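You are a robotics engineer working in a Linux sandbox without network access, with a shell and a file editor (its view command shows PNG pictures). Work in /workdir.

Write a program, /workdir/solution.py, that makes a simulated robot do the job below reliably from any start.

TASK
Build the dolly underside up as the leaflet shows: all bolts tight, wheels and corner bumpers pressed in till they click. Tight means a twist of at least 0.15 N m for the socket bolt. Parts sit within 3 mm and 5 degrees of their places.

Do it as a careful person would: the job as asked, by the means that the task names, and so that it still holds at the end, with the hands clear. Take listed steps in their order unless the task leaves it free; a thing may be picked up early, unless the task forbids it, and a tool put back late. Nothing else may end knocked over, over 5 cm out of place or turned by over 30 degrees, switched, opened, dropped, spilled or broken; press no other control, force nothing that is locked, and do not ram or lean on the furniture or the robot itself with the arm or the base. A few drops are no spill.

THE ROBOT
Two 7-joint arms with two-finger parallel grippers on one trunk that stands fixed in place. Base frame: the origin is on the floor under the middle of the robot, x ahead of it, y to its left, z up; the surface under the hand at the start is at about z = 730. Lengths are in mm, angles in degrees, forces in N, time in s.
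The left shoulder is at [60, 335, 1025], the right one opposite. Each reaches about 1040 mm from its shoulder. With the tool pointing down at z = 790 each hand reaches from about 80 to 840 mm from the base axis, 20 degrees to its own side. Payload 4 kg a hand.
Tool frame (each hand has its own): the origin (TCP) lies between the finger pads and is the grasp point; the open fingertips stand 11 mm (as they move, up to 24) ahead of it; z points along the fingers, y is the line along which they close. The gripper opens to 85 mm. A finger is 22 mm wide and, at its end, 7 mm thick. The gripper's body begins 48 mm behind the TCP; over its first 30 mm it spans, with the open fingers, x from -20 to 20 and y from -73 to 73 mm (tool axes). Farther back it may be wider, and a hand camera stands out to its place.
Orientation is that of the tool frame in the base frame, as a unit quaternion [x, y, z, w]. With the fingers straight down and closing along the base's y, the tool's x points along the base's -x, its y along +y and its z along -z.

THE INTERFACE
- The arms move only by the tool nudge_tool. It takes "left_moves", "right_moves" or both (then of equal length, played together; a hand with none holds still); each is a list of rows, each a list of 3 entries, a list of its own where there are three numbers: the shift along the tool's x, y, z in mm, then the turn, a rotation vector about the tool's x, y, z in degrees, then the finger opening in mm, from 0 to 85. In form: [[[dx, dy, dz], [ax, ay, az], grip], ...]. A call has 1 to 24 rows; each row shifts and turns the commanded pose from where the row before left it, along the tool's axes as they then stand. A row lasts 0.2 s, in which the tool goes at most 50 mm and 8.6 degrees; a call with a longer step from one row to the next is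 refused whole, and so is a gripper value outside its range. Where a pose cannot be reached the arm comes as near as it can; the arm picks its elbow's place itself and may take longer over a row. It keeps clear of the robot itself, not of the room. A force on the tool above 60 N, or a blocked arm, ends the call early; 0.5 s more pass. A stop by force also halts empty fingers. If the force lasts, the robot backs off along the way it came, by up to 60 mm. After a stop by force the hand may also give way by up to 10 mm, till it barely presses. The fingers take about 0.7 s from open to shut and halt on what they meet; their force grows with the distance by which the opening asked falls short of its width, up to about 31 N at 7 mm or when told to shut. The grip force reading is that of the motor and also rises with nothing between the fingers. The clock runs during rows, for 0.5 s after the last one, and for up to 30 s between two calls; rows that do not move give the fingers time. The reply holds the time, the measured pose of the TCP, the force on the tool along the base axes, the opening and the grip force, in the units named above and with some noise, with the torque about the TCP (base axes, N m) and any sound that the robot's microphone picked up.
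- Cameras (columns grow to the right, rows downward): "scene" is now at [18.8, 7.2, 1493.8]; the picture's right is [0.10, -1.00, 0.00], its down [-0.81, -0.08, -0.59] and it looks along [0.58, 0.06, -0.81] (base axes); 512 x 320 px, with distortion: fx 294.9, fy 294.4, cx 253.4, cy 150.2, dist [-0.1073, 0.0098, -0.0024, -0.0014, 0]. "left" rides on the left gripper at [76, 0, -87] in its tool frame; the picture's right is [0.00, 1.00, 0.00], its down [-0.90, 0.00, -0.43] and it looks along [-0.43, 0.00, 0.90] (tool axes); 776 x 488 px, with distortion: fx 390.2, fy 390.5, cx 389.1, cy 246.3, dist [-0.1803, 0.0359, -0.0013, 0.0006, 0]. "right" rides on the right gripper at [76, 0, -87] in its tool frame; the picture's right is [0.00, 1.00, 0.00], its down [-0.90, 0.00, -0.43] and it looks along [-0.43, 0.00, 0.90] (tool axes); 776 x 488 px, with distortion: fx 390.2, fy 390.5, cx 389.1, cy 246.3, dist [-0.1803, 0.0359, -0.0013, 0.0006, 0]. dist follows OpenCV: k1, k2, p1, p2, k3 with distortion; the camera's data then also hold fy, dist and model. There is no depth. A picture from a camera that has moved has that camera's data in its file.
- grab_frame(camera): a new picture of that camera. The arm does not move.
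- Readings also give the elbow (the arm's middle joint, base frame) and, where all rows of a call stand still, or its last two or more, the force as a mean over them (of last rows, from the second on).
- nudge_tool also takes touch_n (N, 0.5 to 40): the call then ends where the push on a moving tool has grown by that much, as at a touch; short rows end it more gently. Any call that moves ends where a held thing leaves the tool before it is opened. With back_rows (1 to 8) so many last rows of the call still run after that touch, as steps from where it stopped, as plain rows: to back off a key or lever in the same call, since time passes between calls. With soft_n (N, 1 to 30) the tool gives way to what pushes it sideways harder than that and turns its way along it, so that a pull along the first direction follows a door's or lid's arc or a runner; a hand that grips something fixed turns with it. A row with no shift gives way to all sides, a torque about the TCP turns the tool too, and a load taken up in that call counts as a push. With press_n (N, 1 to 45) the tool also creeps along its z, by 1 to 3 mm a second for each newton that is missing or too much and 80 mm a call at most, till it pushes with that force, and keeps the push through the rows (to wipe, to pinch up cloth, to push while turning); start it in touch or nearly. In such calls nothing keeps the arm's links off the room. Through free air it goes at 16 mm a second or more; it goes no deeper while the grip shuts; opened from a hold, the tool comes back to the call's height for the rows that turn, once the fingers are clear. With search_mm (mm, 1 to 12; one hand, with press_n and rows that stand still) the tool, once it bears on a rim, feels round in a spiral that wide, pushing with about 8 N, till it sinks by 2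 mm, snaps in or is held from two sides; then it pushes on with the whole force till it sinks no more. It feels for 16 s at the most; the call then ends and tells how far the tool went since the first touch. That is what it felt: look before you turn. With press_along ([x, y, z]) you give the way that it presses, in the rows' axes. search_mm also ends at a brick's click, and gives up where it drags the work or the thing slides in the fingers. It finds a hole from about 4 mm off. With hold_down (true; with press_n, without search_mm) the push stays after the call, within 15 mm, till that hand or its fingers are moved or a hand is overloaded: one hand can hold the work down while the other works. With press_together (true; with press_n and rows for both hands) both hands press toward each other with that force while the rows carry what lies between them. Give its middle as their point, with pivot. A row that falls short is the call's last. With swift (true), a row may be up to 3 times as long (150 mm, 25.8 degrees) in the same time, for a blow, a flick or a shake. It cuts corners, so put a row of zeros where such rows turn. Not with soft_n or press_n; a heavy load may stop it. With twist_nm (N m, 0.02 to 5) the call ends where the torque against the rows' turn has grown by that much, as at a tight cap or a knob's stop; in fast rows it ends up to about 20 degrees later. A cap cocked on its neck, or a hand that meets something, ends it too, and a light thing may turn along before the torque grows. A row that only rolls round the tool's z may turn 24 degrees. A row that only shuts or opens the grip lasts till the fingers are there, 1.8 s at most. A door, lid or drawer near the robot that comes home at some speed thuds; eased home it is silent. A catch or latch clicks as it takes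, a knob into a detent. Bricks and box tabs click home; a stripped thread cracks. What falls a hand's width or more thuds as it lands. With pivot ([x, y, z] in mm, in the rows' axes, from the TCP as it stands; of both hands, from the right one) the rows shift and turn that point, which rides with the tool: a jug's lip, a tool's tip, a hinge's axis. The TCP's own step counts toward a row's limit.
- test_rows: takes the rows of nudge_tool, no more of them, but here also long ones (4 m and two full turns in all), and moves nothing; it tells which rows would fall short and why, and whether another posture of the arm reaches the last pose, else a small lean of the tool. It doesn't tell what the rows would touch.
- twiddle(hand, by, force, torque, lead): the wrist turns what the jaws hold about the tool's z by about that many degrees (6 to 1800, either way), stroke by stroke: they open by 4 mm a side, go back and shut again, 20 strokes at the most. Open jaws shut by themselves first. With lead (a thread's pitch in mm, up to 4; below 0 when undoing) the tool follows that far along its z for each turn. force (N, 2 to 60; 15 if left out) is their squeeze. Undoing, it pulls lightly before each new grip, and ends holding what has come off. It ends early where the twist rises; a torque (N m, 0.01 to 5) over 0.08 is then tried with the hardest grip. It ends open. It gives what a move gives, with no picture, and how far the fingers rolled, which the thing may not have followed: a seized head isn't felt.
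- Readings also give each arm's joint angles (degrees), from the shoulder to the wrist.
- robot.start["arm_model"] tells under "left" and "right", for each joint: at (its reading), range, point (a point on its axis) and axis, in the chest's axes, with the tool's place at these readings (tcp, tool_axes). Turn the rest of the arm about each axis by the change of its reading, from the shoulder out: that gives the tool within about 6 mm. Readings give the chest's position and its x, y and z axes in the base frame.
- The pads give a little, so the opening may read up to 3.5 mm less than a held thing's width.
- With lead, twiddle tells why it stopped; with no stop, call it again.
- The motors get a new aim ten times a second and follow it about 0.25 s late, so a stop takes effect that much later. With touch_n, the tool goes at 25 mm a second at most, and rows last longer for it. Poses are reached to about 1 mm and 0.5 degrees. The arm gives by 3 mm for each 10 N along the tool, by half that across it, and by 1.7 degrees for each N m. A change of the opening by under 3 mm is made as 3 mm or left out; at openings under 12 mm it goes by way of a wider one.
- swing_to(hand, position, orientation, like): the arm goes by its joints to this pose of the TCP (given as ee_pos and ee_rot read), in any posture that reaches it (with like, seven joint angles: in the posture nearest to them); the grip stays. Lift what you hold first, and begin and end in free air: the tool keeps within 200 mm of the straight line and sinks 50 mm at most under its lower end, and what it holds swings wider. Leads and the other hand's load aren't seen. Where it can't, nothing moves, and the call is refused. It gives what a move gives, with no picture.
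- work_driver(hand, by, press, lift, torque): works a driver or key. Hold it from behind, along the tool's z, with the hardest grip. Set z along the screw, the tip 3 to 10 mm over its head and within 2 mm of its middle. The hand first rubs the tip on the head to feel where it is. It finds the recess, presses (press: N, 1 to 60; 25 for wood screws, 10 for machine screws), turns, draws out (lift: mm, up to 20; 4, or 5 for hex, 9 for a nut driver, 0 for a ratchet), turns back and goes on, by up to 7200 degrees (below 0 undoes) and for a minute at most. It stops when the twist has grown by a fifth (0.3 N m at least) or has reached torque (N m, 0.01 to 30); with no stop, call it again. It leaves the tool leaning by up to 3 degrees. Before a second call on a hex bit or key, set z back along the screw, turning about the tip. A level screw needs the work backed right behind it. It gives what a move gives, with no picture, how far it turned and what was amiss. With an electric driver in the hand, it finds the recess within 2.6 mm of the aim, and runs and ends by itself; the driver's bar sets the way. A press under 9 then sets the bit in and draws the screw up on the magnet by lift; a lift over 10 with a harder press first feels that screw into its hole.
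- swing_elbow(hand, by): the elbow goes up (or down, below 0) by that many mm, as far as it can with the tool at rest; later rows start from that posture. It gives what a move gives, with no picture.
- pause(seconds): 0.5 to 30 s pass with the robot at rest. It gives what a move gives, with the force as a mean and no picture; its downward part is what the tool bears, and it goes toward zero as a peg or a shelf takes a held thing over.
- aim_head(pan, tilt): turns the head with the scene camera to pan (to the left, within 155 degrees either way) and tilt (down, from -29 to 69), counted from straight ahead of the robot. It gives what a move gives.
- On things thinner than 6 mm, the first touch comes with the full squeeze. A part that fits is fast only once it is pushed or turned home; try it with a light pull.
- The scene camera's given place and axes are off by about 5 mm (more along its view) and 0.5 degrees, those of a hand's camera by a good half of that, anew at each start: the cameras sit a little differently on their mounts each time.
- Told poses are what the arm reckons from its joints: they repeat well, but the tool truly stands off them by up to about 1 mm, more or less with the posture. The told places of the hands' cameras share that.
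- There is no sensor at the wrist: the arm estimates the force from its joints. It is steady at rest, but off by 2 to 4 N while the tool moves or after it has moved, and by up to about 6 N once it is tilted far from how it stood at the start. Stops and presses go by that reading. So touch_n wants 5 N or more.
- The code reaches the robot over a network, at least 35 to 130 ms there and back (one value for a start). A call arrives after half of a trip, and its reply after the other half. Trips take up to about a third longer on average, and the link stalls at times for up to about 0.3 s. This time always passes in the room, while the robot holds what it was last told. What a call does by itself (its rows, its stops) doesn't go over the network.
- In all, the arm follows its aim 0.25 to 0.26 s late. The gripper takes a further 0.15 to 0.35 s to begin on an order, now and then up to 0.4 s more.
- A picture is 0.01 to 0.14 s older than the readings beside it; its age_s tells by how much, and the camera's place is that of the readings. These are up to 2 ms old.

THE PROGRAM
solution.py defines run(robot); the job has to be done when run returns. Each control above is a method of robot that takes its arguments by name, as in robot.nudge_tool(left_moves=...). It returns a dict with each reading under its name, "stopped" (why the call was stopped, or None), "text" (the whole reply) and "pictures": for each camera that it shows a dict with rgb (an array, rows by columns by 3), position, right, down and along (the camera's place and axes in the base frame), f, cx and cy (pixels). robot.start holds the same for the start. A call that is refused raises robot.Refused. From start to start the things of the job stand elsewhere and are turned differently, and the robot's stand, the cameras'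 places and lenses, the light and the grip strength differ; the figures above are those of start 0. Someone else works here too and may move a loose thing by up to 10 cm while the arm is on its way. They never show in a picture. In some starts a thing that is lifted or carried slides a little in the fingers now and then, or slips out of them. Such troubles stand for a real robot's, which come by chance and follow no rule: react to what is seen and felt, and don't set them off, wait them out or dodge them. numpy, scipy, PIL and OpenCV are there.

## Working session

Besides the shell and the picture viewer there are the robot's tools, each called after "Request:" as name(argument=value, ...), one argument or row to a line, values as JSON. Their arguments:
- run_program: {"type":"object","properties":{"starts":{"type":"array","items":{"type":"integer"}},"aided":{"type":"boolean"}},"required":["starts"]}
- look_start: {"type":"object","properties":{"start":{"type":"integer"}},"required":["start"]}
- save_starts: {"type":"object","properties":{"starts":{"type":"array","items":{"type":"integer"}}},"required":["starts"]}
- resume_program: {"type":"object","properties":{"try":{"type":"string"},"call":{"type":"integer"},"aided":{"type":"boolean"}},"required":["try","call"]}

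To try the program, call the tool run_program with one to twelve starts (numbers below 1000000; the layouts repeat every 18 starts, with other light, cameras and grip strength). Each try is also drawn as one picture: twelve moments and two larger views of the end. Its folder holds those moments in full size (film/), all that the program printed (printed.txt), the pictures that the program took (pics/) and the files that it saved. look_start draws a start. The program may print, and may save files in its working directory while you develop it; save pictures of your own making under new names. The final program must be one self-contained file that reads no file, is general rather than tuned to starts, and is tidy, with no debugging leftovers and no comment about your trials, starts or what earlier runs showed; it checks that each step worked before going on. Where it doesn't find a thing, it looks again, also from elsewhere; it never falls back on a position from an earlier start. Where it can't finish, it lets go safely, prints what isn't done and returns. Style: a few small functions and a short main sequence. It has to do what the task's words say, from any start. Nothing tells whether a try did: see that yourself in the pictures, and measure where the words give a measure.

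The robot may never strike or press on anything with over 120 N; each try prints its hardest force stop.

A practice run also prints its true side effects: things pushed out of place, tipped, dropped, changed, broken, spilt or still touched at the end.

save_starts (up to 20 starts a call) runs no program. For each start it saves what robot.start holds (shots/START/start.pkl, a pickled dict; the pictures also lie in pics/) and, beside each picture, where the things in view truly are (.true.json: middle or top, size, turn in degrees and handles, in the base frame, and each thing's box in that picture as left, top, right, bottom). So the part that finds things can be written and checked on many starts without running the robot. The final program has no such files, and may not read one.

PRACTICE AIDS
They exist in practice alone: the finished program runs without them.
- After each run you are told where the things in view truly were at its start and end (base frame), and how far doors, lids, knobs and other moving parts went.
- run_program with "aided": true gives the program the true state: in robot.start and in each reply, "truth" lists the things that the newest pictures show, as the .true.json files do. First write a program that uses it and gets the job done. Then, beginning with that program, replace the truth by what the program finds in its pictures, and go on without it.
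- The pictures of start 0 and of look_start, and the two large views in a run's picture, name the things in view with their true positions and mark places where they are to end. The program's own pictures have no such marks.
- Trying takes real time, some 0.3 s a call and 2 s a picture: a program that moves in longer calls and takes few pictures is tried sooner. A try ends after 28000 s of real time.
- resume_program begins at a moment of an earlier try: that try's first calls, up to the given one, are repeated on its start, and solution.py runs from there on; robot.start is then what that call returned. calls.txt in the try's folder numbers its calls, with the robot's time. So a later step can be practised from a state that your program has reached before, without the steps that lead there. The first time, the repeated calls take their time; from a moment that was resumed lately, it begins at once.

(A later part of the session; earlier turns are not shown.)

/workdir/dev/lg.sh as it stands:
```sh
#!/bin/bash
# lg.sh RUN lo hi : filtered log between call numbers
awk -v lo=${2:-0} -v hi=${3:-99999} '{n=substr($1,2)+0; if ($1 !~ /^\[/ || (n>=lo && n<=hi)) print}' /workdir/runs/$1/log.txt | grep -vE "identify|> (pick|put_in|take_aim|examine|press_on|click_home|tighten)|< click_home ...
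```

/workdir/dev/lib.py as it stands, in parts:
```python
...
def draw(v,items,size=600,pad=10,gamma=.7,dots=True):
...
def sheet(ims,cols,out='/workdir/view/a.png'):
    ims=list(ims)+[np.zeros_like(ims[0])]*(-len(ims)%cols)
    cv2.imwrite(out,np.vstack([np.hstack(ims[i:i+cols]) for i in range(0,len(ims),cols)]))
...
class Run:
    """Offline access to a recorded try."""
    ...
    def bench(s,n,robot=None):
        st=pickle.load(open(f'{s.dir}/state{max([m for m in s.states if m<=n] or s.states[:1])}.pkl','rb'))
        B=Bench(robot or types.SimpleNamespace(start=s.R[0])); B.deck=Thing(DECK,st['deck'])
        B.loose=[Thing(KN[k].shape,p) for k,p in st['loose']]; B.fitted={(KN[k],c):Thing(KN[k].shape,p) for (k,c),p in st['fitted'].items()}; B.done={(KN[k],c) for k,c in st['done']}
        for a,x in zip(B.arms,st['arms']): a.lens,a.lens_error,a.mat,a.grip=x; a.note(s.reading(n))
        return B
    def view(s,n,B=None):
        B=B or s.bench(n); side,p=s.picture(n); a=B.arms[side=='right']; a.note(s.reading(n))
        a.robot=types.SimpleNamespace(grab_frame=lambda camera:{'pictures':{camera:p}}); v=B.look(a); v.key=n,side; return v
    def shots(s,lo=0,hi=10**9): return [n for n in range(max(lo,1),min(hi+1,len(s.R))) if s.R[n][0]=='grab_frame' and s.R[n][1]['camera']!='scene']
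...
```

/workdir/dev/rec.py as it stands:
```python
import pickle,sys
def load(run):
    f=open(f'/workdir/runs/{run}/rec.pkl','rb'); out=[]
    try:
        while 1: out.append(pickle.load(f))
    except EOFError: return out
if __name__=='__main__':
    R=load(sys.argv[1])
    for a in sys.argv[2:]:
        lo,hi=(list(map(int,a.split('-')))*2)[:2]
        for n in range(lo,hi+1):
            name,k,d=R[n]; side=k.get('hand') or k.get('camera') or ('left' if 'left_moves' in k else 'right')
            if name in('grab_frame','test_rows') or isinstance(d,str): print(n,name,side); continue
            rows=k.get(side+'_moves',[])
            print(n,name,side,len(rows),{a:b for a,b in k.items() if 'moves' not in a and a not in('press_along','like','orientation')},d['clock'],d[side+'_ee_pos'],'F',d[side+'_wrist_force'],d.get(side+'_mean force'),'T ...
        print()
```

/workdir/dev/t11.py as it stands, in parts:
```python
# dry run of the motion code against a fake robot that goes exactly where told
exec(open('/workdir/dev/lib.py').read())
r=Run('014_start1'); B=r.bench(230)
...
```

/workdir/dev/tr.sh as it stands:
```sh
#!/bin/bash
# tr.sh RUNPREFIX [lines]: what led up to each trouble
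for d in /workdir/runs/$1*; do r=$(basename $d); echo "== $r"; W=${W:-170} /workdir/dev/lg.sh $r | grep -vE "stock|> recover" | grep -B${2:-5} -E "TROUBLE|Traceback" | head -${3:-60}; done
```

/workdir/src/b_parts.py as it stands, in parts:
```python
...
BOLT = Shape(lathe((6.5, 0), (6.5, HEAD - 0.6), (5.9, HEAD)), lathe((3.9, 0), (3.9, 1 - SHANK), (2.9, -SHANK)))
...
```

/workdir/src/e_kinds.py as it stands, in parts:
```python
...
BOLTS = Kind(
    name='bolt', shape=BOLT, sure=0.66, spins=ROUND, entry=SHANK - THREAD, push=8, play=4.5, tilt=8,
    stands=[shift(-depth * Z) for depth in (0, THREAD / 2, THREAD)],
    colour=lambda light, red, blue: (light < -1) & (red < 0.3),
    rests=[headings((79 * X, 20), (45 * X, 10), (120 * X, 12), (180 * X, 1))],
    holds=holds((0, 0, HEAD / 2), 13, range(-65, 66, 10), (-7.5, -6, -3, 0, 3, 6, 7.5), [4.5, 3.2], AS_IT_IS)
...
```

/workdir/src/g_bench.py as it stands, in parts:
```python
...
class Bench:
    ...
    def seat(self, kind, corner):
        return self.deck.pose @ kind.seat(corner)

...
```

Request:
run_program(
  starts=[18,22,23,25,26,27,28,30,31,32,33,35],
)

```text
start 18: the program ran to its end; ended at 2206 s after 990 calls; force stops 0; side effects: none; picture: runs/018_start18/film.png
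truly, at the start (base frame, mm): castor fork middle [415.0, 92.0, 764.0], turned 24.0 degrees; castor fork middle [373.0, 207.0, 764.0], turned -92.0 degrees; castor fork middle [680.0, 336.0, 764.0], turned -165.0 degrees; castor fork middle [773.0, 322.0, 752.0], turned 87.0 degrees; socket bolt middle [510.0, -406.0, 741.0], turned -141.0 degrees; castor wheel middle [692.0, 465.0, 759.0], turned 12.0 degrees; corner bumper middle [385.0, -217.0, 750.0], turned 158.0 degrees; socket bolt middle [503.0, -329.0, 747.0], turned 99.0 degrees; castor wheel middle [518.0, 484.0, 759.0], turned 113.0 degrees; corner bumper middle [382.0, -31.0, 750.0], turned -9.0 degrees; socket bolt middle [399.0, -311.0, 747.0], turned 3.0 degrees; castor wheel middle [449.0, 289.0, 759.0], turned 3.0 degrees; corner bumper middle [608.0, -296.0, 750.0], turned 159.0 degrees; socket bolt middle [443.0, -220.0, 747.0], turned 39.0 degrees; castor wheel middle [374.0, 294.0, 759.0], turned -54.0 degrees; corner bumper middle [394.0, -130.0, 750.0], turned 83.0 degrees
truly, at the end (base frame, mm): castor fork middle [645.0, -35.0, 777.0], turned 90.0 degrees; castor fork middle [529.0, -35.0, 777.0], turned 90.0 degrees; castor fork middle [644.0, 136.0, 777.0], turned -90.0 degrees; castor fork middle [529.0, 136.0, 777.0], turned -90.0 degrees; socket bolt middle [528.0, 109.0, 756.0], turned -93.0 degrees; castor wheel middle [645.0, -54.0, 789.0], turned -90.0 degrees; corner bumper middle [489.0, -93.0, 768.0], turned -1.0 degrees; socket bolt middle [528.0, -9.0, 756.0], turned 105.0 degrees; castor wheel middle [529.0, -54.0, 789.0], turned 90.0 degrees; corner bumper middle [684.0, 193.0, 768.0], turned 174.0 degrees; socket bolt middle [644.0, 109.0, 756.0], turned -140.0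 degrees; castor wheel middle [645.0, 155.0, 789.0], turned 91.0 degrees; corner bumper middle [685.0, -92.0, 768.0], turned 132.0 degrees; castor wheel middle [529.0, 155.0, 789.0], turned -89.0 degrees; corner bumper middle [488.0, 193.0, 768.0], turned 18.0 degrees
fork at corner (-1, -1): stopped in row 6 (right hand): the held thing left the tool; the commanded pose is now the measured one
fork at corner (-1, -1): the fork is not where it was
bolt at corner (-1, 1): no bolt can be got at
wheel at corner (1, -1): stopped in row 9 (left hand): the held thing left the tool; the commanded pose is now the measured one
The dolly is built.
clock 2206 calls 990 cpu 174 real 4471

start 22: the program ran to its end; ended at 1857 s after 792 calls; force stops 0; side effects: none; picture: runs/018_start22/film.png
truly, at the start (base frame, mm): castor fork middle [343.0, 407.0, 764.0], turned 88.0 degrees; castor fork middle [466.0, 370.0, 764.0], turned -61.0 degrees; castor fork middle [548.0, 416.0, 764.0], turned -96.0 degrees; castor fork middle [662.0, 467.0, 764.0], turned 9.0 degrees; socket bolt middle [352.0, -163.0, 747.0], turned -12.0 degrees; castor wheel middle [329.0, 295.0, 759.0], turned 82.0 degrees; corner bumper middle [501.0, -235.0, 750.0], turned -43.0 degrees; socket bolt middle [583.0, -215.0, 747.0], turned 107.0 degrees; castor wheel middle [522.0, 610.0, 749.0], turned 88.0 degrees; corner bumper middle [512.0, -137.0, 750.0], turned -173.0 degrees; socket bolt middle [399.0, 8.0, 747.0], turned 86.0 degrees; castor wheel middle [324.0, 539.0, 759.0], turned -25.0 degrees; corner bumper middle [366.0, -230.0, 750.0], turned 103.0 degrees; socket bolt middle [404.0, 202.0, 747.0], turned 107.0 degrees; castor wheel middle [648.0, 546.0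, 759.0], turned -136.0 degrees; corner bumper middle [438.0, -305.0, 748.0], turned -160.0 degrees
truly, at the end (base frame, mm): castor fork middle [479.0, 237.0, 777.0], turned -90.0 degrees; castor fork middle [478.0, 64.0, 777.0], turned 90.0 degrees; castor fork middle [593.0, 63.0, 777.0], turned 90.0 degrees; castor fork middle [594.0, 236.0, 777.0], turned -91.0 degrees; socket bolt middle [594.0, 209.0, 756.0], turned -153.0 degrees; castor wheel middle [594.0, 255.0, 789.0], turned -91.0 degrees; corner bumper middle [437.0, 8.0, 768.0], turned 14.0 degrees; castor wheel middle [594.0, 44.0, 789.0], turned 90.0 degrees; corner bumper middle [634.0, 293.0, 768.0], turned 92.0 degrees; castor wheel middle [477.0, 45.0, 789.0], turned -90.0 degrees; corner bumper middle [633.0, 7.0, 768.0], turned -178.0 degrees; castor wheel middle [479.0, 256.0, 789.0], turned -90.0 degrees; corner bumper middle [438.0, 294.0, 768.0], turned 119.0 degrees
wheel at corner (-1, -1): stopped in row 24 (right hand): the arm was blocked (hand on the other arm); the commanded pose is now the measured one
The dolly is built.
clock 1857 calls 792 cpu 120 real 3883

start 23: the program ran to its end; ended at 5 s after 2 calls; force stops 0; side effects: none; picture: runs/018_start23/film.png
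truly, at the start (base frame, mm): castor fork middle [441.0, 219.0, 764.0], turned 72.0 degrees; castor fork middle [368.0, 52.0, 764.0], turned 6.0 degrees; castor fork middle [736.0, 266.0, 752.0], turned -18.0 degrees; castor fork middle [631.0, 266.0, 764.0], turned -86.0 degrees; socket bolt middle [550.0, -427.0, 747.0], turned 65.0 degrees; castor wheel middle [524.0, 267.0, 759.0], turned -114.0 degrees; corner bumper middle [388.0, -259.0, 750.0], turned -13.0 degrees; socket bolt middle [464.0, -356.0, 747.0], turned 50.0 degrees; castor wheel middle [357.0, 200.0, 759.0], turned -78.0 degrees; corner bumper middle [347.0, -103.0, 750.0], turned -175.0 degrees; socket bolt middle [619.0, -361.0, 747.0], turned -5.0 degrees; castor wheel middle [465.0, 386.0, 759.0], turned 116.0 degrees; corner bumper middle [591.0, -432.0, 750.0], turned -4.0 degrees; socket bolt middle [355.0, -388.0, 747.0], turned -8.0 degrees; castor wheel middle [659.0, 444.0, 759.0], turned 40.0 degrees; corner bumper middle [504.0, -419.0, 750.0], turned -107.0 degrees
truly, at the end (base frame, mm): castor fork middle [441.0, 219.0, 764.0], turned 72.0 degrees; castor fork middle [368.0, 52.0, 764.0], turned 6.0 degrees; castor fork middle [736.0, 266.0, 752.0], turned -18.0 degrees; castor fork middle [631.0, 266.0, 764.0], turned -86.0 degrees; socket bolt middle [550.0, -427.0, 747.0], turned 65.0 degrees; castor wheel middle [524.0, 267.0, 759.0], turned -114.0 degrees; corner bumper middle [388.0, -259.0, 750.0], turned -13.0 degrees; socket bolt middle [464.0, -356.0, 747.0], turned 50.0 degrees; castor wheel middle [357.0, 200.0, 759.0], turned -78.0 degrees; corner bumper middle [347.0, -103.0, 750.0], turned -175.0 degrees; socket bolt middle [619.0, -361.0, 747.0], turned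 -5.0 degrees; castor wheel middle [465.0, 386.0, 759.0], turned 116.0 degrees; corner bumper middle [591.0, -432.0, 750.0], turned -4.0 degrees; socket bolt middle [355.0, -388.0, 747.0], turned -8.0 degrees; castor wheel middle [659.0, 444.0, 759.0], turned 40.0 degrees; corner bumper middle [504.0, -419.0, 750.0], turned -107.0 degrees
Stopped: it found no way there; nothing moved
Not done: fork at corner (1, -1), fork at corner (1, 1), fork at corner (-1, -1), fork at corner (-1, 1), bolt at corner (1, -1), bolt at corner (1, 1), bolt at corner (-1, -1), bolt at corner (-1, 1), wheel at corner (1, -1), wheel at corner (1, 1), wheel at corner (-1, -1), wheel at corner (-1, 1), bumper at corner (1, -1), bumper at corner (1, 1), bumper at corner (-1, -1), bumper at corner (-1, 1)
clock 5 calls 2 cpu 0 real 5

start 25: the program ran to its end; ended at 1933 s after 840 calls; force stops 0; side effects: none; picture: runs/018_start25/film.png
truly, at the start (base frame, mm): castor fork middle [351.0, 100.0, 764.0], turned -45.0 degrees; castor fork middle [465.0, 296.0, 764.0], turned 7.0 degrees; castor fork middle [548.0, 366.0, 764.0], turned -96.0 degrees; castor fork middle [636.0, 319.0, 764.0], turned -69.0 degrees; socket bolt middle [387.0, -329.0, 747.0], turned 172.0 degrees; castor wheel middle [410.0, 516.0, 759.0], turned -104.0 degrees; corner bumper middle [357.0, -29.0, 750.0], turned 21.0 degrees; socket bolt middle [424.0, -75.0, 747.0], turned 80.0 degrees; castor wheel middle [460.0, 445.0, 759.0], turned 2.0 degrees; corner bumper middle [438.0, -295.0, 750.0], turned 136.0 degrees; socket bolt middle [503.0, -328.0, 747.0], turned 40.0 degrees; castor wheel middle [690.0, 494.0, 749.0], turned 143.0 degrees; corner bumper middle [333.0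, -237.0, 750.0], turned 146.0 degrees; socket bolt middle [582.0, -311.0, 747.0], turned 96.0 degrees; castor wheel middle [344.0, 316.0, 759.0], turned 82.0 degrees; corner bumper middle [324.0, -102.0, 750.0], turned -178.0 degrees
truly, at the end (base frame, mm): castor fork middle [478.0, 15.0, 777.0], turned 90.0 degrees; castor fork middle [478.0, 187.0, 777.0], turned -90.0 degrees; castor fork middle [594.0, 14.0, 777.0], turned 90.0 degrees; castor fork middle [594.0, 187.0, 777.0], turned -90.0 degrees; socket bolt middle [594.0, 42.0, 756.0], turned 115.0 degrees; castor wheel middle [478.0, 206.0, 789.0], turned 90.0 degrees; corner bumper middle [634.0, -42.0, 768.0], turned 140.0 degrees; socket bolt middle [478.0, 159.0, 756.0], turned -82.0 degrees; castor wheel middle [478.0, -4.0, 789.0], turned -90.0 degrees; corner bumper middle [438.0, 243.0, 768.0], turned 62.0 degrees; castor wheel middle [594.0, -5.0, 789.0], turned -90.0 degrees; corner bumper middle [634.0, 244.0, 768.0], turned 158.0 degrees; socket bolt middle [478.0, 41.0, 756.0], turned 160.0 degrees; castor wheel middle [594.0, 206.0, 789.0], turned -90.0 degrees; corner bumper middle [438.0, -43.0, 768.0], turned 139.0 degrees
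bolt at corner (-1, 1): the bolt has shifted too far in the hand
wheel at corner (-1, 1): the wheel is not where it was
The dolly is built.
clock 1933 calls 840 cpu 109 real 3974

start 26: the program ran to its end; ended at 1742 s after 721 calls; force stops 0; side effects: none; picture: runs/018_start26/film.png
truly, at the start (base frame, mm): castor fork middle [460.0, 327.0, 764.0], turned 2.0 degrees; castor fork middle [440.0, 464.0, 764.0], turned 6.0 degrees; castor fork middle [648.0, 366.0, 764.0], turned -96.0 degrees; castor fork middle [769.0, 365.0, 764.0], turned 33.0 degrees; socket bolt middle [501.0, 91.0, 747.0], turned 166.0 degrees; castor wheel middle [610.0, 546.0, 759.0], turned -170.0 degrees; corner bumper middle [475.0, -68.0, 750.0], turned 79.0 degrees; socket bolt middle [484.0, -309.0, 747.0], turned -85.0 degrees; castor wheel middle [479.0, 202.0, 759.0], turned -53.0 degrees; corner bumper middle [437.0, -233.0, 750.0], turned -154.0 degrees; socket bolt middle [444.0, 138.0, 747.0], turned -6.0 degrees; castor wheel middle [792.0, 462.0, 754.0], turned 66.0 degrees; corner bumper middle [485.0, -153.0, 750.0], turned -176.0 degrees; socket bolt middle [446.0, 97.0, 747.0], turned 140.0 degrees; castor wheel middle [693.0, 544.0, 759.0], turned 98.0 degrees; corner bumper middle [685.0, -319.0, 750.0], turned 180.0 degrees
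truly, at the end (base frame, mm): castor fork middle [579.0, 13.0, 777.0], turned 90.0 degrees; castor fork middle [578.0, 186.0, 777.0], turned -90.0 degrees; castor fork middle [695.0, 13.0, 777.0], turned 90.0 degrees; castor fork middle [695.0, 185.0, 777.0], turned -90.0 degrees; socket bolt middle [578.0, 159.0, 756.0], turned -122.0 degrees; castor wheel middle [579.0, -6.0, 789.0], turned 89.0 degrees; corner bumper middle [734.0, 243.0, 768.0], turned 35.0 degrees; castor wheel middle [695.0, 204.0, 789.0], turned 90.0 degrees; corner bumper middle [538.0, 243.0, 768.0], turned -171.0 degrees; castor wheel middle [695.0, -6.0, 789.0], turned -90.0 degrees; corner bumper middle [538.0, -43.0, 768.0], turned -72.0 degrees; castor wheel middle [579.0, 205.0, 789.0], turned -90.0 degrees; corner bumper middle [734.0, -43.0, 768.0], turned 12.0 degrees
The dolly is built.
clock 1742 calls 721 cpu 93 real 3703

start 27: the program ran to its end; ended at 824 s after 595 calls; force stops 0; side effects: none; picture: runs/018_start27/film.png
truly, at the start (base frame, mm): castor fork middle [619.0, 335.0, 764.0], turned 44.0 degrees; castor fork middle [471.0, 446.0, 764.0], turned 89.0 degrees; castor fork middle [709.0, 398.0, 764.0], turned -90.0 degrees; castor fork middle [856.0, 375.0, 759.0], turned -10.0 degrees; socket bolt middle [560.0, -286.0, 747.0], turned 62.0 degrees; castor wheel middle [513.0, 560.0, 749.0], turned -155.0 degrees; corner bumper middle [735.0, -334.0, 750.0], turned 8.0 degrees; socket bolt middle [470.0, 159.0, 747.0], turned 6.0 degrees; castor wheel middle [637.0, 560.0, 749.0], turned -113.0 degrees; corner bumper middle [680.0, -300.0, 750.0], turned -13.0 degrees; socket bolt middle [539.0, -177.0, 747.0], turned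 -72.0 degrees; castor wheel middle [475.0, 294.0, 759.0], turned 45.0 degrees; corner bumper middle [485.0, -211.0, 750.0], turned -101.0 degrees; socket bolt middle [758.0, -281.0, 747.0], turned 121.0 degrees; castor wheel middle [842.0, 455.0, 754.0], turned 108.0 degrees; corner bumper middle [488.0, -57.0, 750.0], turned 112.0 degrees
truly, at the end (base frame, mm): castor fork middle [744.0, 186.0, 777.0], turned -90.0 degrees; castor fork middle [744.0, 13.0, 777.0], turned 90.0 degrees; castor fork middle [628.0, 13.0, 777.0], turned 90.0 degrees; castor fork middle [628.0, 185.0, 777.0], turned -90.0 degrees; socket bolt middle [560.0, -286.0, 747.0], turned 62.0 degrees; castor wheel middle [513.0, 561.0, 749.0], turned -155.0 degrees; corner bumper middle [735.0, -334.0, 750.0], turned 8.0 degrees; socket bolt middle [741.0, 40.0, 765.0], turned 116.0 degrees; castor wheel middle [637.0, 561.0, 749.0], turned -113.0 degrees; corner bumper middle [680.0, -300.0, 750.0], turned -13.0 degrees; socket bolt middle [539.0, -177.0, 747.0], turned -72.0 degrees; castor wheel middle [475.0, 294.0, 759.0], turned 45.0 degrees; corner bumper middle [485.0, -211.0, 750.0], turned -101.0 degrees; socket bolt middle [759.0, -281.0, 747.0], turned 121.0 degrees; castor wheel middle [843.0, 455.0, 753.0], turned 109.0 degrees; corner bumper middle [488.0, -57.0, 750.0], turned 112.0 degrees
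bolt at corner (1, -1): the bolt is not in its hole
bolt at corner (1, -1): the bolt is not in its hole
bolt at corner (1, -1): the bolt is not in its hole
bolt at corner (1, -1): the bolt is not in its hole
bolt at corner (1, -1): the bolt is not in its hole
bolt at corner (1, -1): the bolt is not in its hole
bolt at corner (1, -1): the bolt is not in its hole
bolt at corner (1, -1): the bolt is not in its hole
Not done: bolt at corner (1, -1), bolt at corner (1, 1), bolt at corner (-1, -1), bolt at corner (-1, 1), wheel at corner (1, -1), wheel at corner (1, 1), wheel at corner (-1, -1), wheel at corner (-1, 1), bumper at corner (1, -1), bumper at corner (1, 1), bumper at corner (-1, -1), bumper at corner (-1, 1)
clock 824 calls 595 cpu 135 real 1599

start 28: the program ran to its end; ended at 1648 s after 693 calls; force stops 0; side effects: none; picture: runs/018_start28/film.png
truly, at the start (base frame, mm): castor fork middle [447.0, 343.0, 764.0], turned -90.0 degrees; castor fork middle [529.0, 336.0, 764.0], turned 97.0 degrees; castor fork middle [647.0, 268.0, 764.0], turned 145.0 degrees; castor fork middle [653.0, 357.0, 764.0], turned -166.0 degrees; socket bolt middle [497.0, -338.0, 747.0], turned -38.0 degrees; castor wheel middle [778.0, 482.0, 759.0], turned 37.0 degrees; corner bumper middle [479.0, -198.0, 750.0], turned -171.0 degrees; socket bolt middle [447.0, -307.0, 747.0], turned 30.0 degrees; castor wheel middle [659.0, 513.0, 753.0], turned 117.0 degrees; corner bumper middle [493.0, -399.0, 750.0], turned -47.0 degrees; socket bolt middle [462.0, -337.0, 747.0], turned 69.0 degrees; castor wheel middle [588.0, 513.0, 753.0], turned -27.0 degrees; corner bumper middle [667.0, -378.0, 750.0], turned 133.0 degrees; socket bolt middle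 [602.0, -252.0, 747.0], turned -64.0 degrees; castor wheel middle [757.0, 406.0, 759.0], turned -104.0 degrees; corner bumper middle [471.0, -265.0, 750.0], turned -97.0 degrees
truly, at the end (base frame, mm): castor fork middle [578.0, 135.0, 777.0], turned -90.0 degrees; castor fork middle [694.0, 135.0, 777.0], turned -90.0 degrees; castor fork middle [578.0, -37.0, 777.0], turned 90.0 degrees; castor fork middle [693.0, -37.0, 777.0], turned 90.0 degrees; castor wheel middle [693.0, -56.0, 789.0], turned 91.0 degrees; corner bumper middle [734.0, 192.0, 768.0], turned 12.0 degrees; castor wheel middle [578.0, 154.0, 789.0], turned -90.0 degrees; corner bumper middle [733.0, -94.0, 768.0], turned 179.0 degrees; socket bolt middle [578.0, 108.0, 756.0], turned -84.0 degrees; castor wheel middle [578.0, -56.0, 789.0], turned 90.0 degrees; corner bumper middle [537.0, -94.0, 768.0], turned 29.0 degrees; castor wheel middle [694.0, 154.0, 789.0], turned 89.0 degrees; corner bumper middle [538.0, 192.0, 768.0], turned -37.0 degrees
The dolly is built.
clock 1648 calls 693 cpu 82 real 3573

start 30: the program ran to its end; ended at 1748 s after 703 calls; force stops 0; side effects: none; picture: runs/018_start30/film.png
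truly, at the start (base frame, mm): castor fork middle [292.0, 311.0, 764.0], turned 142.0 degrees; castor fork middle [413.0, 568.0, 758.0], turned -180.0 degrees; castor fork middle [498.0, 366.0, 764.0], turned -96.0 degrees; castor fork middle [672.0, 378.0, 758.0], turned 41.0 degrees; socket bolt middle [371.0, -80.0, 747.0], turned 26.0 degrees; castor wheel middle [299.0, 200.0, 759.0], turned 126.0 degrees; corner bumper middle [291.0, -244.0, 750.0], turned -130.0 degrees; socket bolt middle [413.0, -341.0, 747.0], turned 126.0 degrees; castor wheel middle [403.0, 418.0, 759.0], turned -75.0 degrees; corner bumper middle [297.0, -160.0, 750.0], turned -135.0 degrees; castor wheel middle [503.0, 563.0, 753.0], turned -141.0 degrees; corner bumper middle [477.0, -335.0, 750.0], turned -45.0 degrees; socket bolt middle [422.0, -179.0, 747.0], turned 150.0 degrees; castor wheel middle [624.0, 525.0, 759.0], turned 83.0 degrees; corner bumper middle [431.0, -263.0, 750.0], turned 28.0 degrees; hex key middle [580.0, -135.0, 805.0], turned -90.0 degrees
truly, at the end (base frame, mm): castor fork middle [544.0, 186.0, 777.0], turned -90.0 degrees; castor fork middle [428.0, 14.0, 777.0], turned 90.0 degrees; castor fork middle [544.0, 13.0, 777.0], turned 90.0 degrees; castor fork middle [428.0, 185.0, 777.0], turned -90.0 degrees; castor wheel middle [428.0, 204.0, 789.0], turned 90.0 degrees; corner bumper middle [584.0, 243.0, 768.0], turned 96.0 degrees; castor wheel middle [544.0, 205.0, 789.0], turned 89.0 degrees; corner bumper middle [584.0, -43.0, 768.0], turned -58.0 degrees; socket bolt middle [428.0, 41.0, 756.0], turned 58.0 degrees; castor wheel middle [544.0, -6.0, 789.0], turned -90.0 degrees; corner bumper middle [388.0, 243.0, 768.0], turned -26.0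 degrees; castor wheel middle [428.0, -5.0, 789.0], turned -90.0 degrees; corner bumper middle [388.0, -43.0, 768.0], turned 179.0 degrees; hex key middle [581.0, -135.0, 805.0], turned -90.0 degrees
The dolly is built.
clock 1748 calls 703 cpu 96 real 3645

start 31: the program ran to its end; ended at 1838 s after 770 calls; force stops 0; side effects: none; picture: runs/018_start31/film.png
truly, at the start (base frame, mm): castor fork middle [512.0, 425.0, 764.0], turned -25.0 degrees; castor fork middle [395.0, 258.0, 764.0], turned -110.0 degrees; castor fork middle [598.0, 366.0, 764.0], turned -96.0 degrees; castor fork middle [732.0, 357.0, 764.0], turned -13.0 degrees; socket bolt middle [469.0, -335.0, 747.0], turned 40.0 degrees; castor wheel middle [396.0, 562.0, 754.0], turned 7.0 degrees; corner bumper middle [510.0, -179.0, 750.0], turned -5.0 degrees; socket bolt middle [641.0, -299.0, 747.0], turned 62.0 degrees; castor wheel middle [727.0, 449.0, 759.0], turned -155.0 degrees; corner bumper middle [414.0, -91.0, 750.0], turned 51.0 degrees; socket bolt middle [429.0, 75.0, 747.0], turned 69.0 degrees; castor wheel middle [391.0, 475.0, 759.0], turned -99.0 degrees; corner bumper middle [408.0, -219.0, 750.0], turned -84.0 degrees; socket bolt middle [642.0, -246.0, 747.0], turned 28.0 degrees; castor wheel middle [477.0, 560.0, 749.0], turned 172.0 degrees; corner bumper middle [414.0, -331.0, 750.0], turned -117.0 degrees
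truly, at the end (base frame, mm): castor fork middle [643.0, 185.0, 777.0], turned -90.0 degrees; castor fork middle [528.0, 13.0, 777.0], turned 90.0 degrees; castor fork middle [644.0, 13.0, 777.0], turned 90.0 degrees; castor fork middle [528.0, 185.0, 777.0], turned -90.0 degrees; socket bolt middle [643.0, 41.0, 756.0], turned 133.0 degrees; castor wheel middle [644.0, -6.0, 789.0], turned 90.0 degrees; corner bumper middle [487.0, -43.0, 768.0], turned 8.0 degrees; socket bolt middle [527.0, 159.0, 756.0], turned -68.0 degrees; castor wheel middle [528.0, -6.0, 789.0], turned -90.0 degrees; corner bumper middle [683.0, -43.0, 768.0], turned 23.0 degrees; socket bolt middle [527.0, 41.0, 756.0], turned 70.0 degrees; castor wheel middle [528.0, 204.0, 789.0], turned 89.0 degrees; corner bumper middle [683.0, 243.0, 768.0], turned -38.0 degrees; socket bolt middle [643.0, 159.0, 756.0], turned 144.0 degrees; castor wheel middle [643.0, 204.0, 789.0], turned -90.0 degrees; corner bumper middle [487.0, 243.0, 768.0], turned 48.0 degrees
bumper at corner (-1, -1): the bumper does not go in
The dolly is built.
clock 1838 calls 770 cpu 98 real 4001

start 32: the program ran to its end; ended at 2045 s after 893 calls; force stops 0; side effects: none; picture: runs/018_start32/film.png
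truly, at the start (base frame, mm): castor fork middle [447.0, 270.0, 764.0], turned 2.0 degrees; castor fork middle [367.0, 101.0, 764.0], turned -123.0 degrees; castor fork middle [548.0, 316.0, 764.0], turned -96.0 degrees; castor fork middle [652.0, 334.0, 764.0], turned 81.0 degrees; socket bolt middle [388.0, -254.0, 747.0], turned 76.0 degrees; castor wheel middle [391.0, 475.0, 759.0], turned 170.0 degrees; corner bumper middle [467.0, -406.0, 748.0], turned -95.0 degrees; socket bolt middle [368.0, -346.0, 747.0], turned 32.0 degrees; castor wheel middle [366.0, 206.0, 759.0], turned 77.0 degrees; corner bumper middle [326.0, -77.0, 750.0], turned -13.0 degrees; socket bolt middle [418.0, -275.0, 747.0], turned -49.0 degrees; castor wheel middle [466.0, 376.0, 759.0], turned -41.0 degrees; corner bumper middle [519.0, -399.0, 750.0], turned 86.0 degrees; socket bolt middle [330.0, -306.0, 747.0], turned 45.0 degrees; castor wheel middle [480.0, 489.0, 759.0], turned -127.0 degrees; corner bumper middle [342.0, -147.0, 750.0], turned -37.0 degrees
truly, at the end (base frame, mm): castor fork middle [478.0, 136.0, 777.0], turned -90.0 degrees; castor fork middle [478.0, -35.0, 777.0], turned 90.0 degrees; castor fork middle [595.0, 136.0, 777.0], turned -90.0 degrees; castor fork middle [594.0, -35.0, 777.0], turned 90.0 degrees; castor wheel middle [478.0, 155.0, 789.0], turned -90.0 degrees; corner bumper middle [438.0, 194.0, 768.0], turned 97.0 degrees; castor wheel middle [595.0, 155.0, 789.0], turned -91.0 degrees; corner bumper middle [634.0, -92.0, 768.0], turned -70.0 degrees; castor wheel middle [478.0, -54.0, 789.0], turned -90.0 degrees; corner bumper middle [438.0, -92.0, 768.0], turned 149.0 degrees; socket bolt middle [594.0, 110.0, 756.0], turned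 -135.0 degrees; castor wheel middle [594.0, -54.0, 789.0], turned 90.0 degrees; corner bumper middle [634.0, 194.0, 768.0], turned -2.0 degrees; hex key middle [631.0, -185.0, 805.0], turned -90.0 degrees
fork at corner (-1, -1): the fork is not where it was
bolt at corner (-1, -1): the bolt is not in its hole
bolt at corner (-1, -1): the bolt is not in its hole
The dolly is built.
clock 2045 calls 893 cpu 132 real 4319

start 33: the program ran to its end; ended at 1848 s after 848 calls; force stops 0; side effects: none; picture: runs/018_start33/film.png
truly, at the start (base frame, mm): castor fork middle [347.0, 354.0, 764.0], turned 176.0 degrees; castor fork middle [451.0, 406.0, 764.0], turned 41.0 degrees; castor fork middle [548.0, 366.0, 764.0], turned -96.0 degrees; castor fork middle [650.0, 391.0, 764.0], turned -97.0 degrees; socket bolt middle [378.0, -336.0, 747.0], turned 47.0 degrees; castor wheel middle [357.0, 461.0, 759.0], turned 45.0 degrees; corner bumper middle [478.0, -205.0, 750.0], turned 37.0 degrees; socket bolt middle [388.0, 63.0, 747.0], turned -16.0 degrees; castor wheel middle [613.0, 560.0, 749.0], turned 43.0 degrees; corner bumper middle [377.0, 9.0, 750.0], turned -72.0 degrees; socket bolt middle [357.0, -38.0, 747.0], turned -166.0 degrees; castor wheel middle [371.0, 563.0, 753.0], turned 160.0 degrees; corner bumper middle [366.0, -177.0, 750.0], turned -156.0 degrees; socket bolt middle [483.0, -86.0, 747.0], turned 1.0 degrees; castor wheel middle [466.0, 318.0, 759.0], turned -172.0 degrees; corner bumper middle [349.0, -116.0, 750.0], turned -125.0 degrees
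truly, at the end (base frame, mm): castor fork middle [478.0, 186.0, 777.0], turned -90.0 degrees; castor fork middle [478.0, 14.0, 777.0], turned 90.0 degrees; castor fork middle [594.0, 186.0, 777.0], turned -91.0 degrees; castor fork middle [594.0, 13.0, 777.0], turned 90.0 degrees; castor wheel middle [478.0, -5.0, 789.0], turned -90.0 degrees; corner bumper middle [438.0, -43.0, 768.0], turned -40.0 degrees; castor wheel middle [594.0, -6.0, 789.0], turned 90.0 degrees; corner bumper middle [634.0, -43.0, 768.0], turned -175.0 degrees; castor wheel middle [478.0, 205.0, 789.0], turned -90.0 degrees; corner bumper middle [634.0, 243.0, 768.0], turned 159.0 degrees; socket bolt middle [478.0, 159.0, 756.0], turned -85.0 degrees; castor wheel middle [594.0, 205.0, 789.0], turned -90.0 degrees; corner bumper middle [438.0, 243.0, 768.0], turned -32.0 degrees
wheel at corner (1, -1): stopped in row 5 (left hand): the held thing left the tool; the commanded pose is now the measured one
wheel at corner (-1, -1): it found no way there; nothing moved
The dolly is built.
clock 1848 calls 848 cpu 120 real 4004

start 35: the program ran to its end; ended at 2070 s after 958 calls; force stops 0; side effects: none; picture: runs/018_start35/film.png
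truly, at the start (base frame, mm): castor fork middle [339.0, 464.0, 761.0], turned 68.0 degrees; castor fork middle [473.0, 266.0, 764.0], turned -82.0 degrees; castor fork middle [548.0, 266.0, 764.0], turned -96.0 degrees; castor fork middle [695.0, 251.0, 761.0], turned -10.0 degrees; socket bolt middle [306.0, -90.0, 742.0], turned 174.0 degrees; castor wheel middle [332.0, 158.0, 759.0], turned -13.0 degrees; corner bumper middle [422.0, -458.0, 746.0], turned 62.0 degrees; socket bolt middle [491.0, -182.0, 747.0], turned 1.0 degrees; castor wheel middle [332.0, 367.0, 759.0], turned 178.0 degrees; corner bumper middle [550.0, -460.0, 746.0], turned 8.0 degrees; socket bolt middle [363.0, -230.0, 747.0], turned 36.0 degrees; castor wheel middle [546.0, 430.0, 759.0], turned 83.0 degrees; corner bumper middle [344.0, -331.0, 750.0], turned -71.0 degrees; socket bolt middle [370.0, -389.0, 747.0], turned -94.0 degrees; castor wheel middle [655.0, 362.0, 759.0], turned -49.0 degrees; corner bumper middle [348.0, -162.0, 750.0], turned 18.0 degrees
truly, at the end (base frame, mm): castor fork middle [478.0, -87.0, 777.0], turned 90.0 degrees; castor fork middle [593.0, 85.0, 777.0], turned -90.0 degrees; castor fork middle [594.0, -86.0, 777.0], turned 90.0 degrees; castor fork middle [478.0, 86.0, 777.0], turned -90.0 degrees; castor wheel middle [593.0, 104.0, 789.0], turned 89.0 degrees; corner bumper middle [438.0, -143.0, 768.0], turned 5.0 degrees; castor wheel middle [478.0, -106.0, 789.0], turned 90.0 degrees; corner bumper middle [634.0, -143.0, 768.0], turned -151.0 degrees; castor wheel middle [594.0, -105.0, 789.0], turned 90.0 degrees; corner bumper middle [437.0, 143.0, 768.0], turned 52.0 degrees; socket bolt middle [593.0, 59.0, 756.0], turned -126.0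 degrees; castor wheel middle [478.0, 105.0, 789.0], turned 89.0 degrees; corner bumper middle [633.0, 143.0, 768.0], turned 51.0 degrees; hex key middle [631.0, -235.0, 805.0], turned -90.0 degrees
bolt at corner (1, -1): the bolt is not held as it should be
bolt at corner (-1, 1): no bolt can be got at
wheel at corner (-1, 1): stopped in row 11 (right hand): the held thing left the tool; the commanded pose is now the measured one
The dolly is built.
clock 2070 calls 958 cpu 166 real 4154
```

```bash
cd /workdir; cat runs/018_start23/log.txt | cut -c1-250; python - <<'E'
import sys,glob; sys.path.insert(0,'dev')
from rec import load
import numpy as np
for r in sorted(glob.glob('runs/018_*')):
    R=load(r.split('/')[1]); s=R[0]
    print(r[9:],s['left_ee_pos'],np.round(s['left_joint angles']),s['right_ee_pos'],np.round(s['right_joint angles']),s['chest position'])
E
dev/tr.sh 018_start27 14 45
```

```text
[1 5] swing_to left {} [400.1, 500.2, 1030.5] F [-0.6, -1.1, 1.1] w 85.2 
[2 5] REFUSED swing_to it found no way there; nothing moved
start18 [503.1, 204.7, 1041.9] [ -7.  25. -36.  80.  15.  80. 151.] [481.7, -251.4, 991.5] [-27.  30. -58.  92.  26.  73. 145.] [-0.1, -0.1, 1024.9]
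start22 [424.4, 176.4, 1078.2] [  2.  14. -27.  87.   6.  81. 151.] [517.2, -167.0, 1001.8] [ -5.  32. -41.  80.  21.  76. 143.] [0.1, 0.2, 1024.8]
start23 [458.3, 42.6, 996.5] [ 23.  29. -20.  80.  10.  73. 136.] [503.7, -395.7, 1065.6] [  32.   28.   66.   81.  -26.   87. -147.] [-0.0, -0.0, 1024.9]
start25 [492.3, 230.5, 1035.2] [-14.  24. -41.  84.  16.  78. 152.] [470.0, -273.4, 1060.7] [-38.  34. -79.  85.  33.  88. 140.] [-0.0, -0.2, 1024.7]
start26 [481.2, 252.1, 1023.0] [ -6.  19. -22.  89.   8.  73. 162.] [499.3, -213.6, 1018.6] [-18.  30. -52.  84.  24.  78. 144.] [0.1, 0.1, 1025.0]
start27 [487.1, 241.2, 1007.9] [-10.  22. -31.  89.  12.  72. 157.] [491.0, -232.1, 1006.8] [-25.  32. -61.  88.  29.  77. 141.] [0.1, -0.1, 1024.8]
start28 [446.0, 111.5, 1041.0] [  8.  22. -32.  83.  12.  78. 140.] [470.5, -272.7, 1006.0] [-39.  40. -82.  93.  40.  83. 133.] [-0.0, 0.0, 1024.8]
start30 [502.9, 206.0, 1028.6] [-13.  28. -47.  82.  21.  79. 146.] [466.6, -277.9, 1037.7] [-40.  37. -83.  89.  37.  86. 136.] [-0.0, -0.0, 1024.9]
start31 [498.9, 215.7, 1042.9] [ -5.  23. -30.  81.  11.  78. 155.] [415.0, -197.7, 1080.0] [-30.  22. -71.  88.  21.  85. 138.] [0.0, 0.1, 1024.7]
start32 [524.4, 143.1, 986.0] [  4.  32. -31.  79.  17.  74. 145.] [487.3, -240.6, 1019.8] [-26.  30. -61.  87.  27.  78. 143.] [0.0, 0.0, 1024.8]
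start33 [470.4, 273.4, 1027.7] [-22.  20. -41.  90.  14.  74. 159.] [444.0, -121.0, 1036.3] [  4.  22. -35.  85.  13.  77. 140.] [-0.0, 0.1, 1024.8]
start35 [541.1, 51.4, 1061.0] [ 17.  38. -30.  54.  18.  92. 139.] [429.9, -334.2, 1087.4] [120. -38.  78.  92.  37.  96. 139.] [-0.0, 0.1, 1024.8]
== 018_start27
[158 233] left {'press_n': 10} [627.6, 208.1, 793.1] F [-2.2, 1.4, 9.3] w 30.8 
[166 239] < seated fork True 2 0.80 [0.7 -1.3 0.3 0.1 0.2 -0.1] 0.80 0.57 0.55 0.80 0.80 0.80
[166 239] > install bolt (1,-1)
[166 239] < choose Plan(left 7.0 at [470. 158. 747.8] tilt 62>15 w13 hold [6.5 0. 24.9] to [743.2 41. 767.2])
[172 251] < examine [469.8 158.3 747.8]/78
[178 261] < pick w 12.7 miss [0.1 0. -0.6]
[181 265] held bolt 0.84 0.91 [-3.4 -0.2 1.1 -0.3 -14.8 -0.1]
[181 265] locate deck 0.70 [0.3 -0.4 0. -0.1 -0.1 0.1]
[184 268] held bolt 0.82 0.91 [-3.3 -0. 2.9 0.1 -5.2 0.1]
[184 268] locate deck 0.68 [0.8 -0.4 -0.1 -0.1 0.2 0.1]
[187 270] held bolt 0.90 0.92 [0.2 0.1 -0.2 0.1 -0. 0. ]
[187 270] locate deck 0.69 [0.5 -0.4 -0.2 -0.1 -0.1 0.2]
[190 277] left {'press_n': 8} [728.9, 44.6, 791.5] F [-1.1, 1.0, 7.7] w 12.7 
[198 285] < seated bolt False 2 0.79 [1.4 -28.2 -12.4 -0.1 0.1 0.2] 0.75 0.79 0.76 0.33 0.33 0.35
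[198 285] TROUBLE the bolt is not in its hole
[247 339] < seated bolt True 4 0.49 [-0.9 -1.7 -8. 0.2 -0.4 -0. ] 0.26 0.41 0.49
[247 339] < seated fork True 4 0.71 [0.8 0. 0.4 0. -0.5 -0. ] 0.70 0.70 0.71 0.71 0.70 0.70
[247 339] < seated fork True 4 0.75 [1.2 -1. 0.6 -0.2 -0.2 0.3] 0.75 0.75 0.75 0.75 0.75 0.75
[247 339] < seated fork True 4 0.73 [0.9 -1.2 0.5 -0.1 -0.3 -0.2] 0.73 0.73 0.73 0.73 0.73 0.73
[247 339] > install bolt (1,-1)
[255 362] < seated bolt False 2 0.33 [-1.7 -0.3 -0.3 0.8 -0.3 0. ] 0.33 0.30 0.31
[255 362] TROUBLE the bolt is not in its hole
[303 413] < seated bolt True 4 0.46 [-1.4 -1.4 -7.5 0.6 -0.8 0.2] 0.38 0.36 0.46
[303 413] < seated fork True 4 0.70 [1.1 -0.1 0.1 -0.2 -0.4 -0.2] 0.70 0.70 0.70 0.70 0.70 0.70
[303 413] < seated fork True 4 0.67 [1.2 -1.3 0.7 -0.4 -0.4 0.2] 0.67 0.67 0.65 0.67 0.67 0.67
[303 413] < seated fork True 4 0.71 [0.8 -1.2 0.6 0.1 -0.4 -0.1] 0.71 0.69 0.71 0.71 0.71 0.71
[303 413] > install bolt (1,-1)
[311 436] < seated bolt False 2 0.38 [-2.2 -0. -7.6 0.2 -0.6 -0.1] 0.33 0.31 0.38
[311 436] TROUBLE the bolt is not in its hole
[359 487] < seated bolt True 4 0.46 [-2.3 -0.8 -8.3 0.3 -0.9 -0.1] 0.28 0.40 0.46
[359 487] < seated fork True 4 0.72 [1. 0.3 0.3 -0.2 -0.3 0. ] 0.72 0.72 0.72 0.72 0.72 0.72
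[359 487] < seated fork True 4 0.76 [1.2 -0.9 0.5 -0.2 -0.1 0.3] 0.76 0.76 0.76 0.76 0.76 0.76
[359 487] < seated fork True 4 0.73 [0.8 -0.9 0.3 -0.1 -0.1 -0.2] 0.73 0.62 0.73 0.73 0.73 0.73
[359 487] > install bolt (1,-1)
[367 508] < seated bolt False 2 0.36 [-0.9 0.5 -2.1 -1. -0.8 -0. ] 0.27 0.36 0.33
[367 508] TROUBLE the bolt is not in its hole
[415 560] < seated bolt True 4 0.54 [-2. -1.5 -7.6 0.4 -1.1 0.1] 0.35 0.40 0.54
[415 560] < seated fork True 4 0.74 [0.9 0. 0.3 0.1 -0.6 0. ] 0.74 0.74 0.74 0.74 0.74 0.74
[415 560] < seated fork True 4 0.74 [1. -1.1 0.6 -0.2 -0.2 0.3] 0.74 0.74 0.74 0.74 0.74 0.74
[415 560] < seated fork True 4 0.73 [0.7 -1.3 0.7 -0.1 -0.3 -0.2] 0.73 0.73 0.73 0.73 0.73 0.73
[415 560] > install bolt (1,-1)
[423 582] < seated bolt False 2 0.42 [-1.9 -0.4 -8.3 0.5 -0.3 0.3] 0.34 0.32 0.42
[423 582] TROUBLE the bolt is not in its hole
[471 633] < seated bolt True 4 0.45 [-2. -1.2 -6.8 0.7 -1.2 -0. ] 0.30 0.32 0.45
[471 633] < seated fork True 4 0.73 [1.1 0.1 0.3 0.1 -0.7 -0. ] 0.72 0.73 0.72 0.73 0.72 0.73
```

```bash
cd /workdir; cat > /tmp/a.py <<'E'
exec(open('/workdir/dev/lib.py').read())
r=Run('018_start27'); B=r.bench(180); seat=B.seat(BOLTS,(1,-1))
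ims=[]
for n in [181,184,187]+r.shots(190,199)+r.shots(248,256)+r.shots(243,247)[-1:]:
    v=r.view(n,B); im=draw(v,[(BOLT,seat)],size=320,pad=45); cv2.putText(im,str(n),(5,18),0,.55,(0,255,255),2); ims.append(im)
sheet(ims,4)
E
python /tmp/a.py; python dev/rec.py 018_start27 185-193 | cut -c1-200
```

```text
185 test_rows left
186 nudge_tool left 3 {} 269.5 [724.9, 45.9, 811.6] F [0.3, -0.2, -2.2] None T [-0.11, -0.18, 0.03] w 12.7 35.9 
187 grab_frame left
188 nudge_tool left 2 {} 271.0 [726.5, 45.9, 806.6] F [-0.2, 0.1, -2.3] None T [-0.35, -0.32, 0.05] w 12.7 35.4 
189 nudge_tool left 3 {'touch_n': 10} 272.2 [726.9, 45.5, 801.0] F [0.3, -0.5, -2.5] None T [-0.28, -0.19, 0.05] w 12.7 36.2 
190 nudge_tool left 20 {'press_n': 8} 276.9 [728.9, 44.6, 791.5] F [-1.1, 1.0, 7.7] [-1.36, 1.06, 6.15] T [-0.27, -0.24, 0.06] w 12.7 35.3 
191 nudge_tool left 1 {} 278.5 [728.9, 44.6, 791.5] F [0.8, -0.1, -1.6] [0.79, -0.14, -1.45] T [-0.29, 0.04, 0.1] w 22.0 0.0 
192 nudge_tool left 2 {} 279.5 [727.4, 45.0, 822.9] F [0.0, -0.8, -1.9] None T [-0.34, 0.01, 0.14] w 22.0 0.1 
193 test_rows left
```

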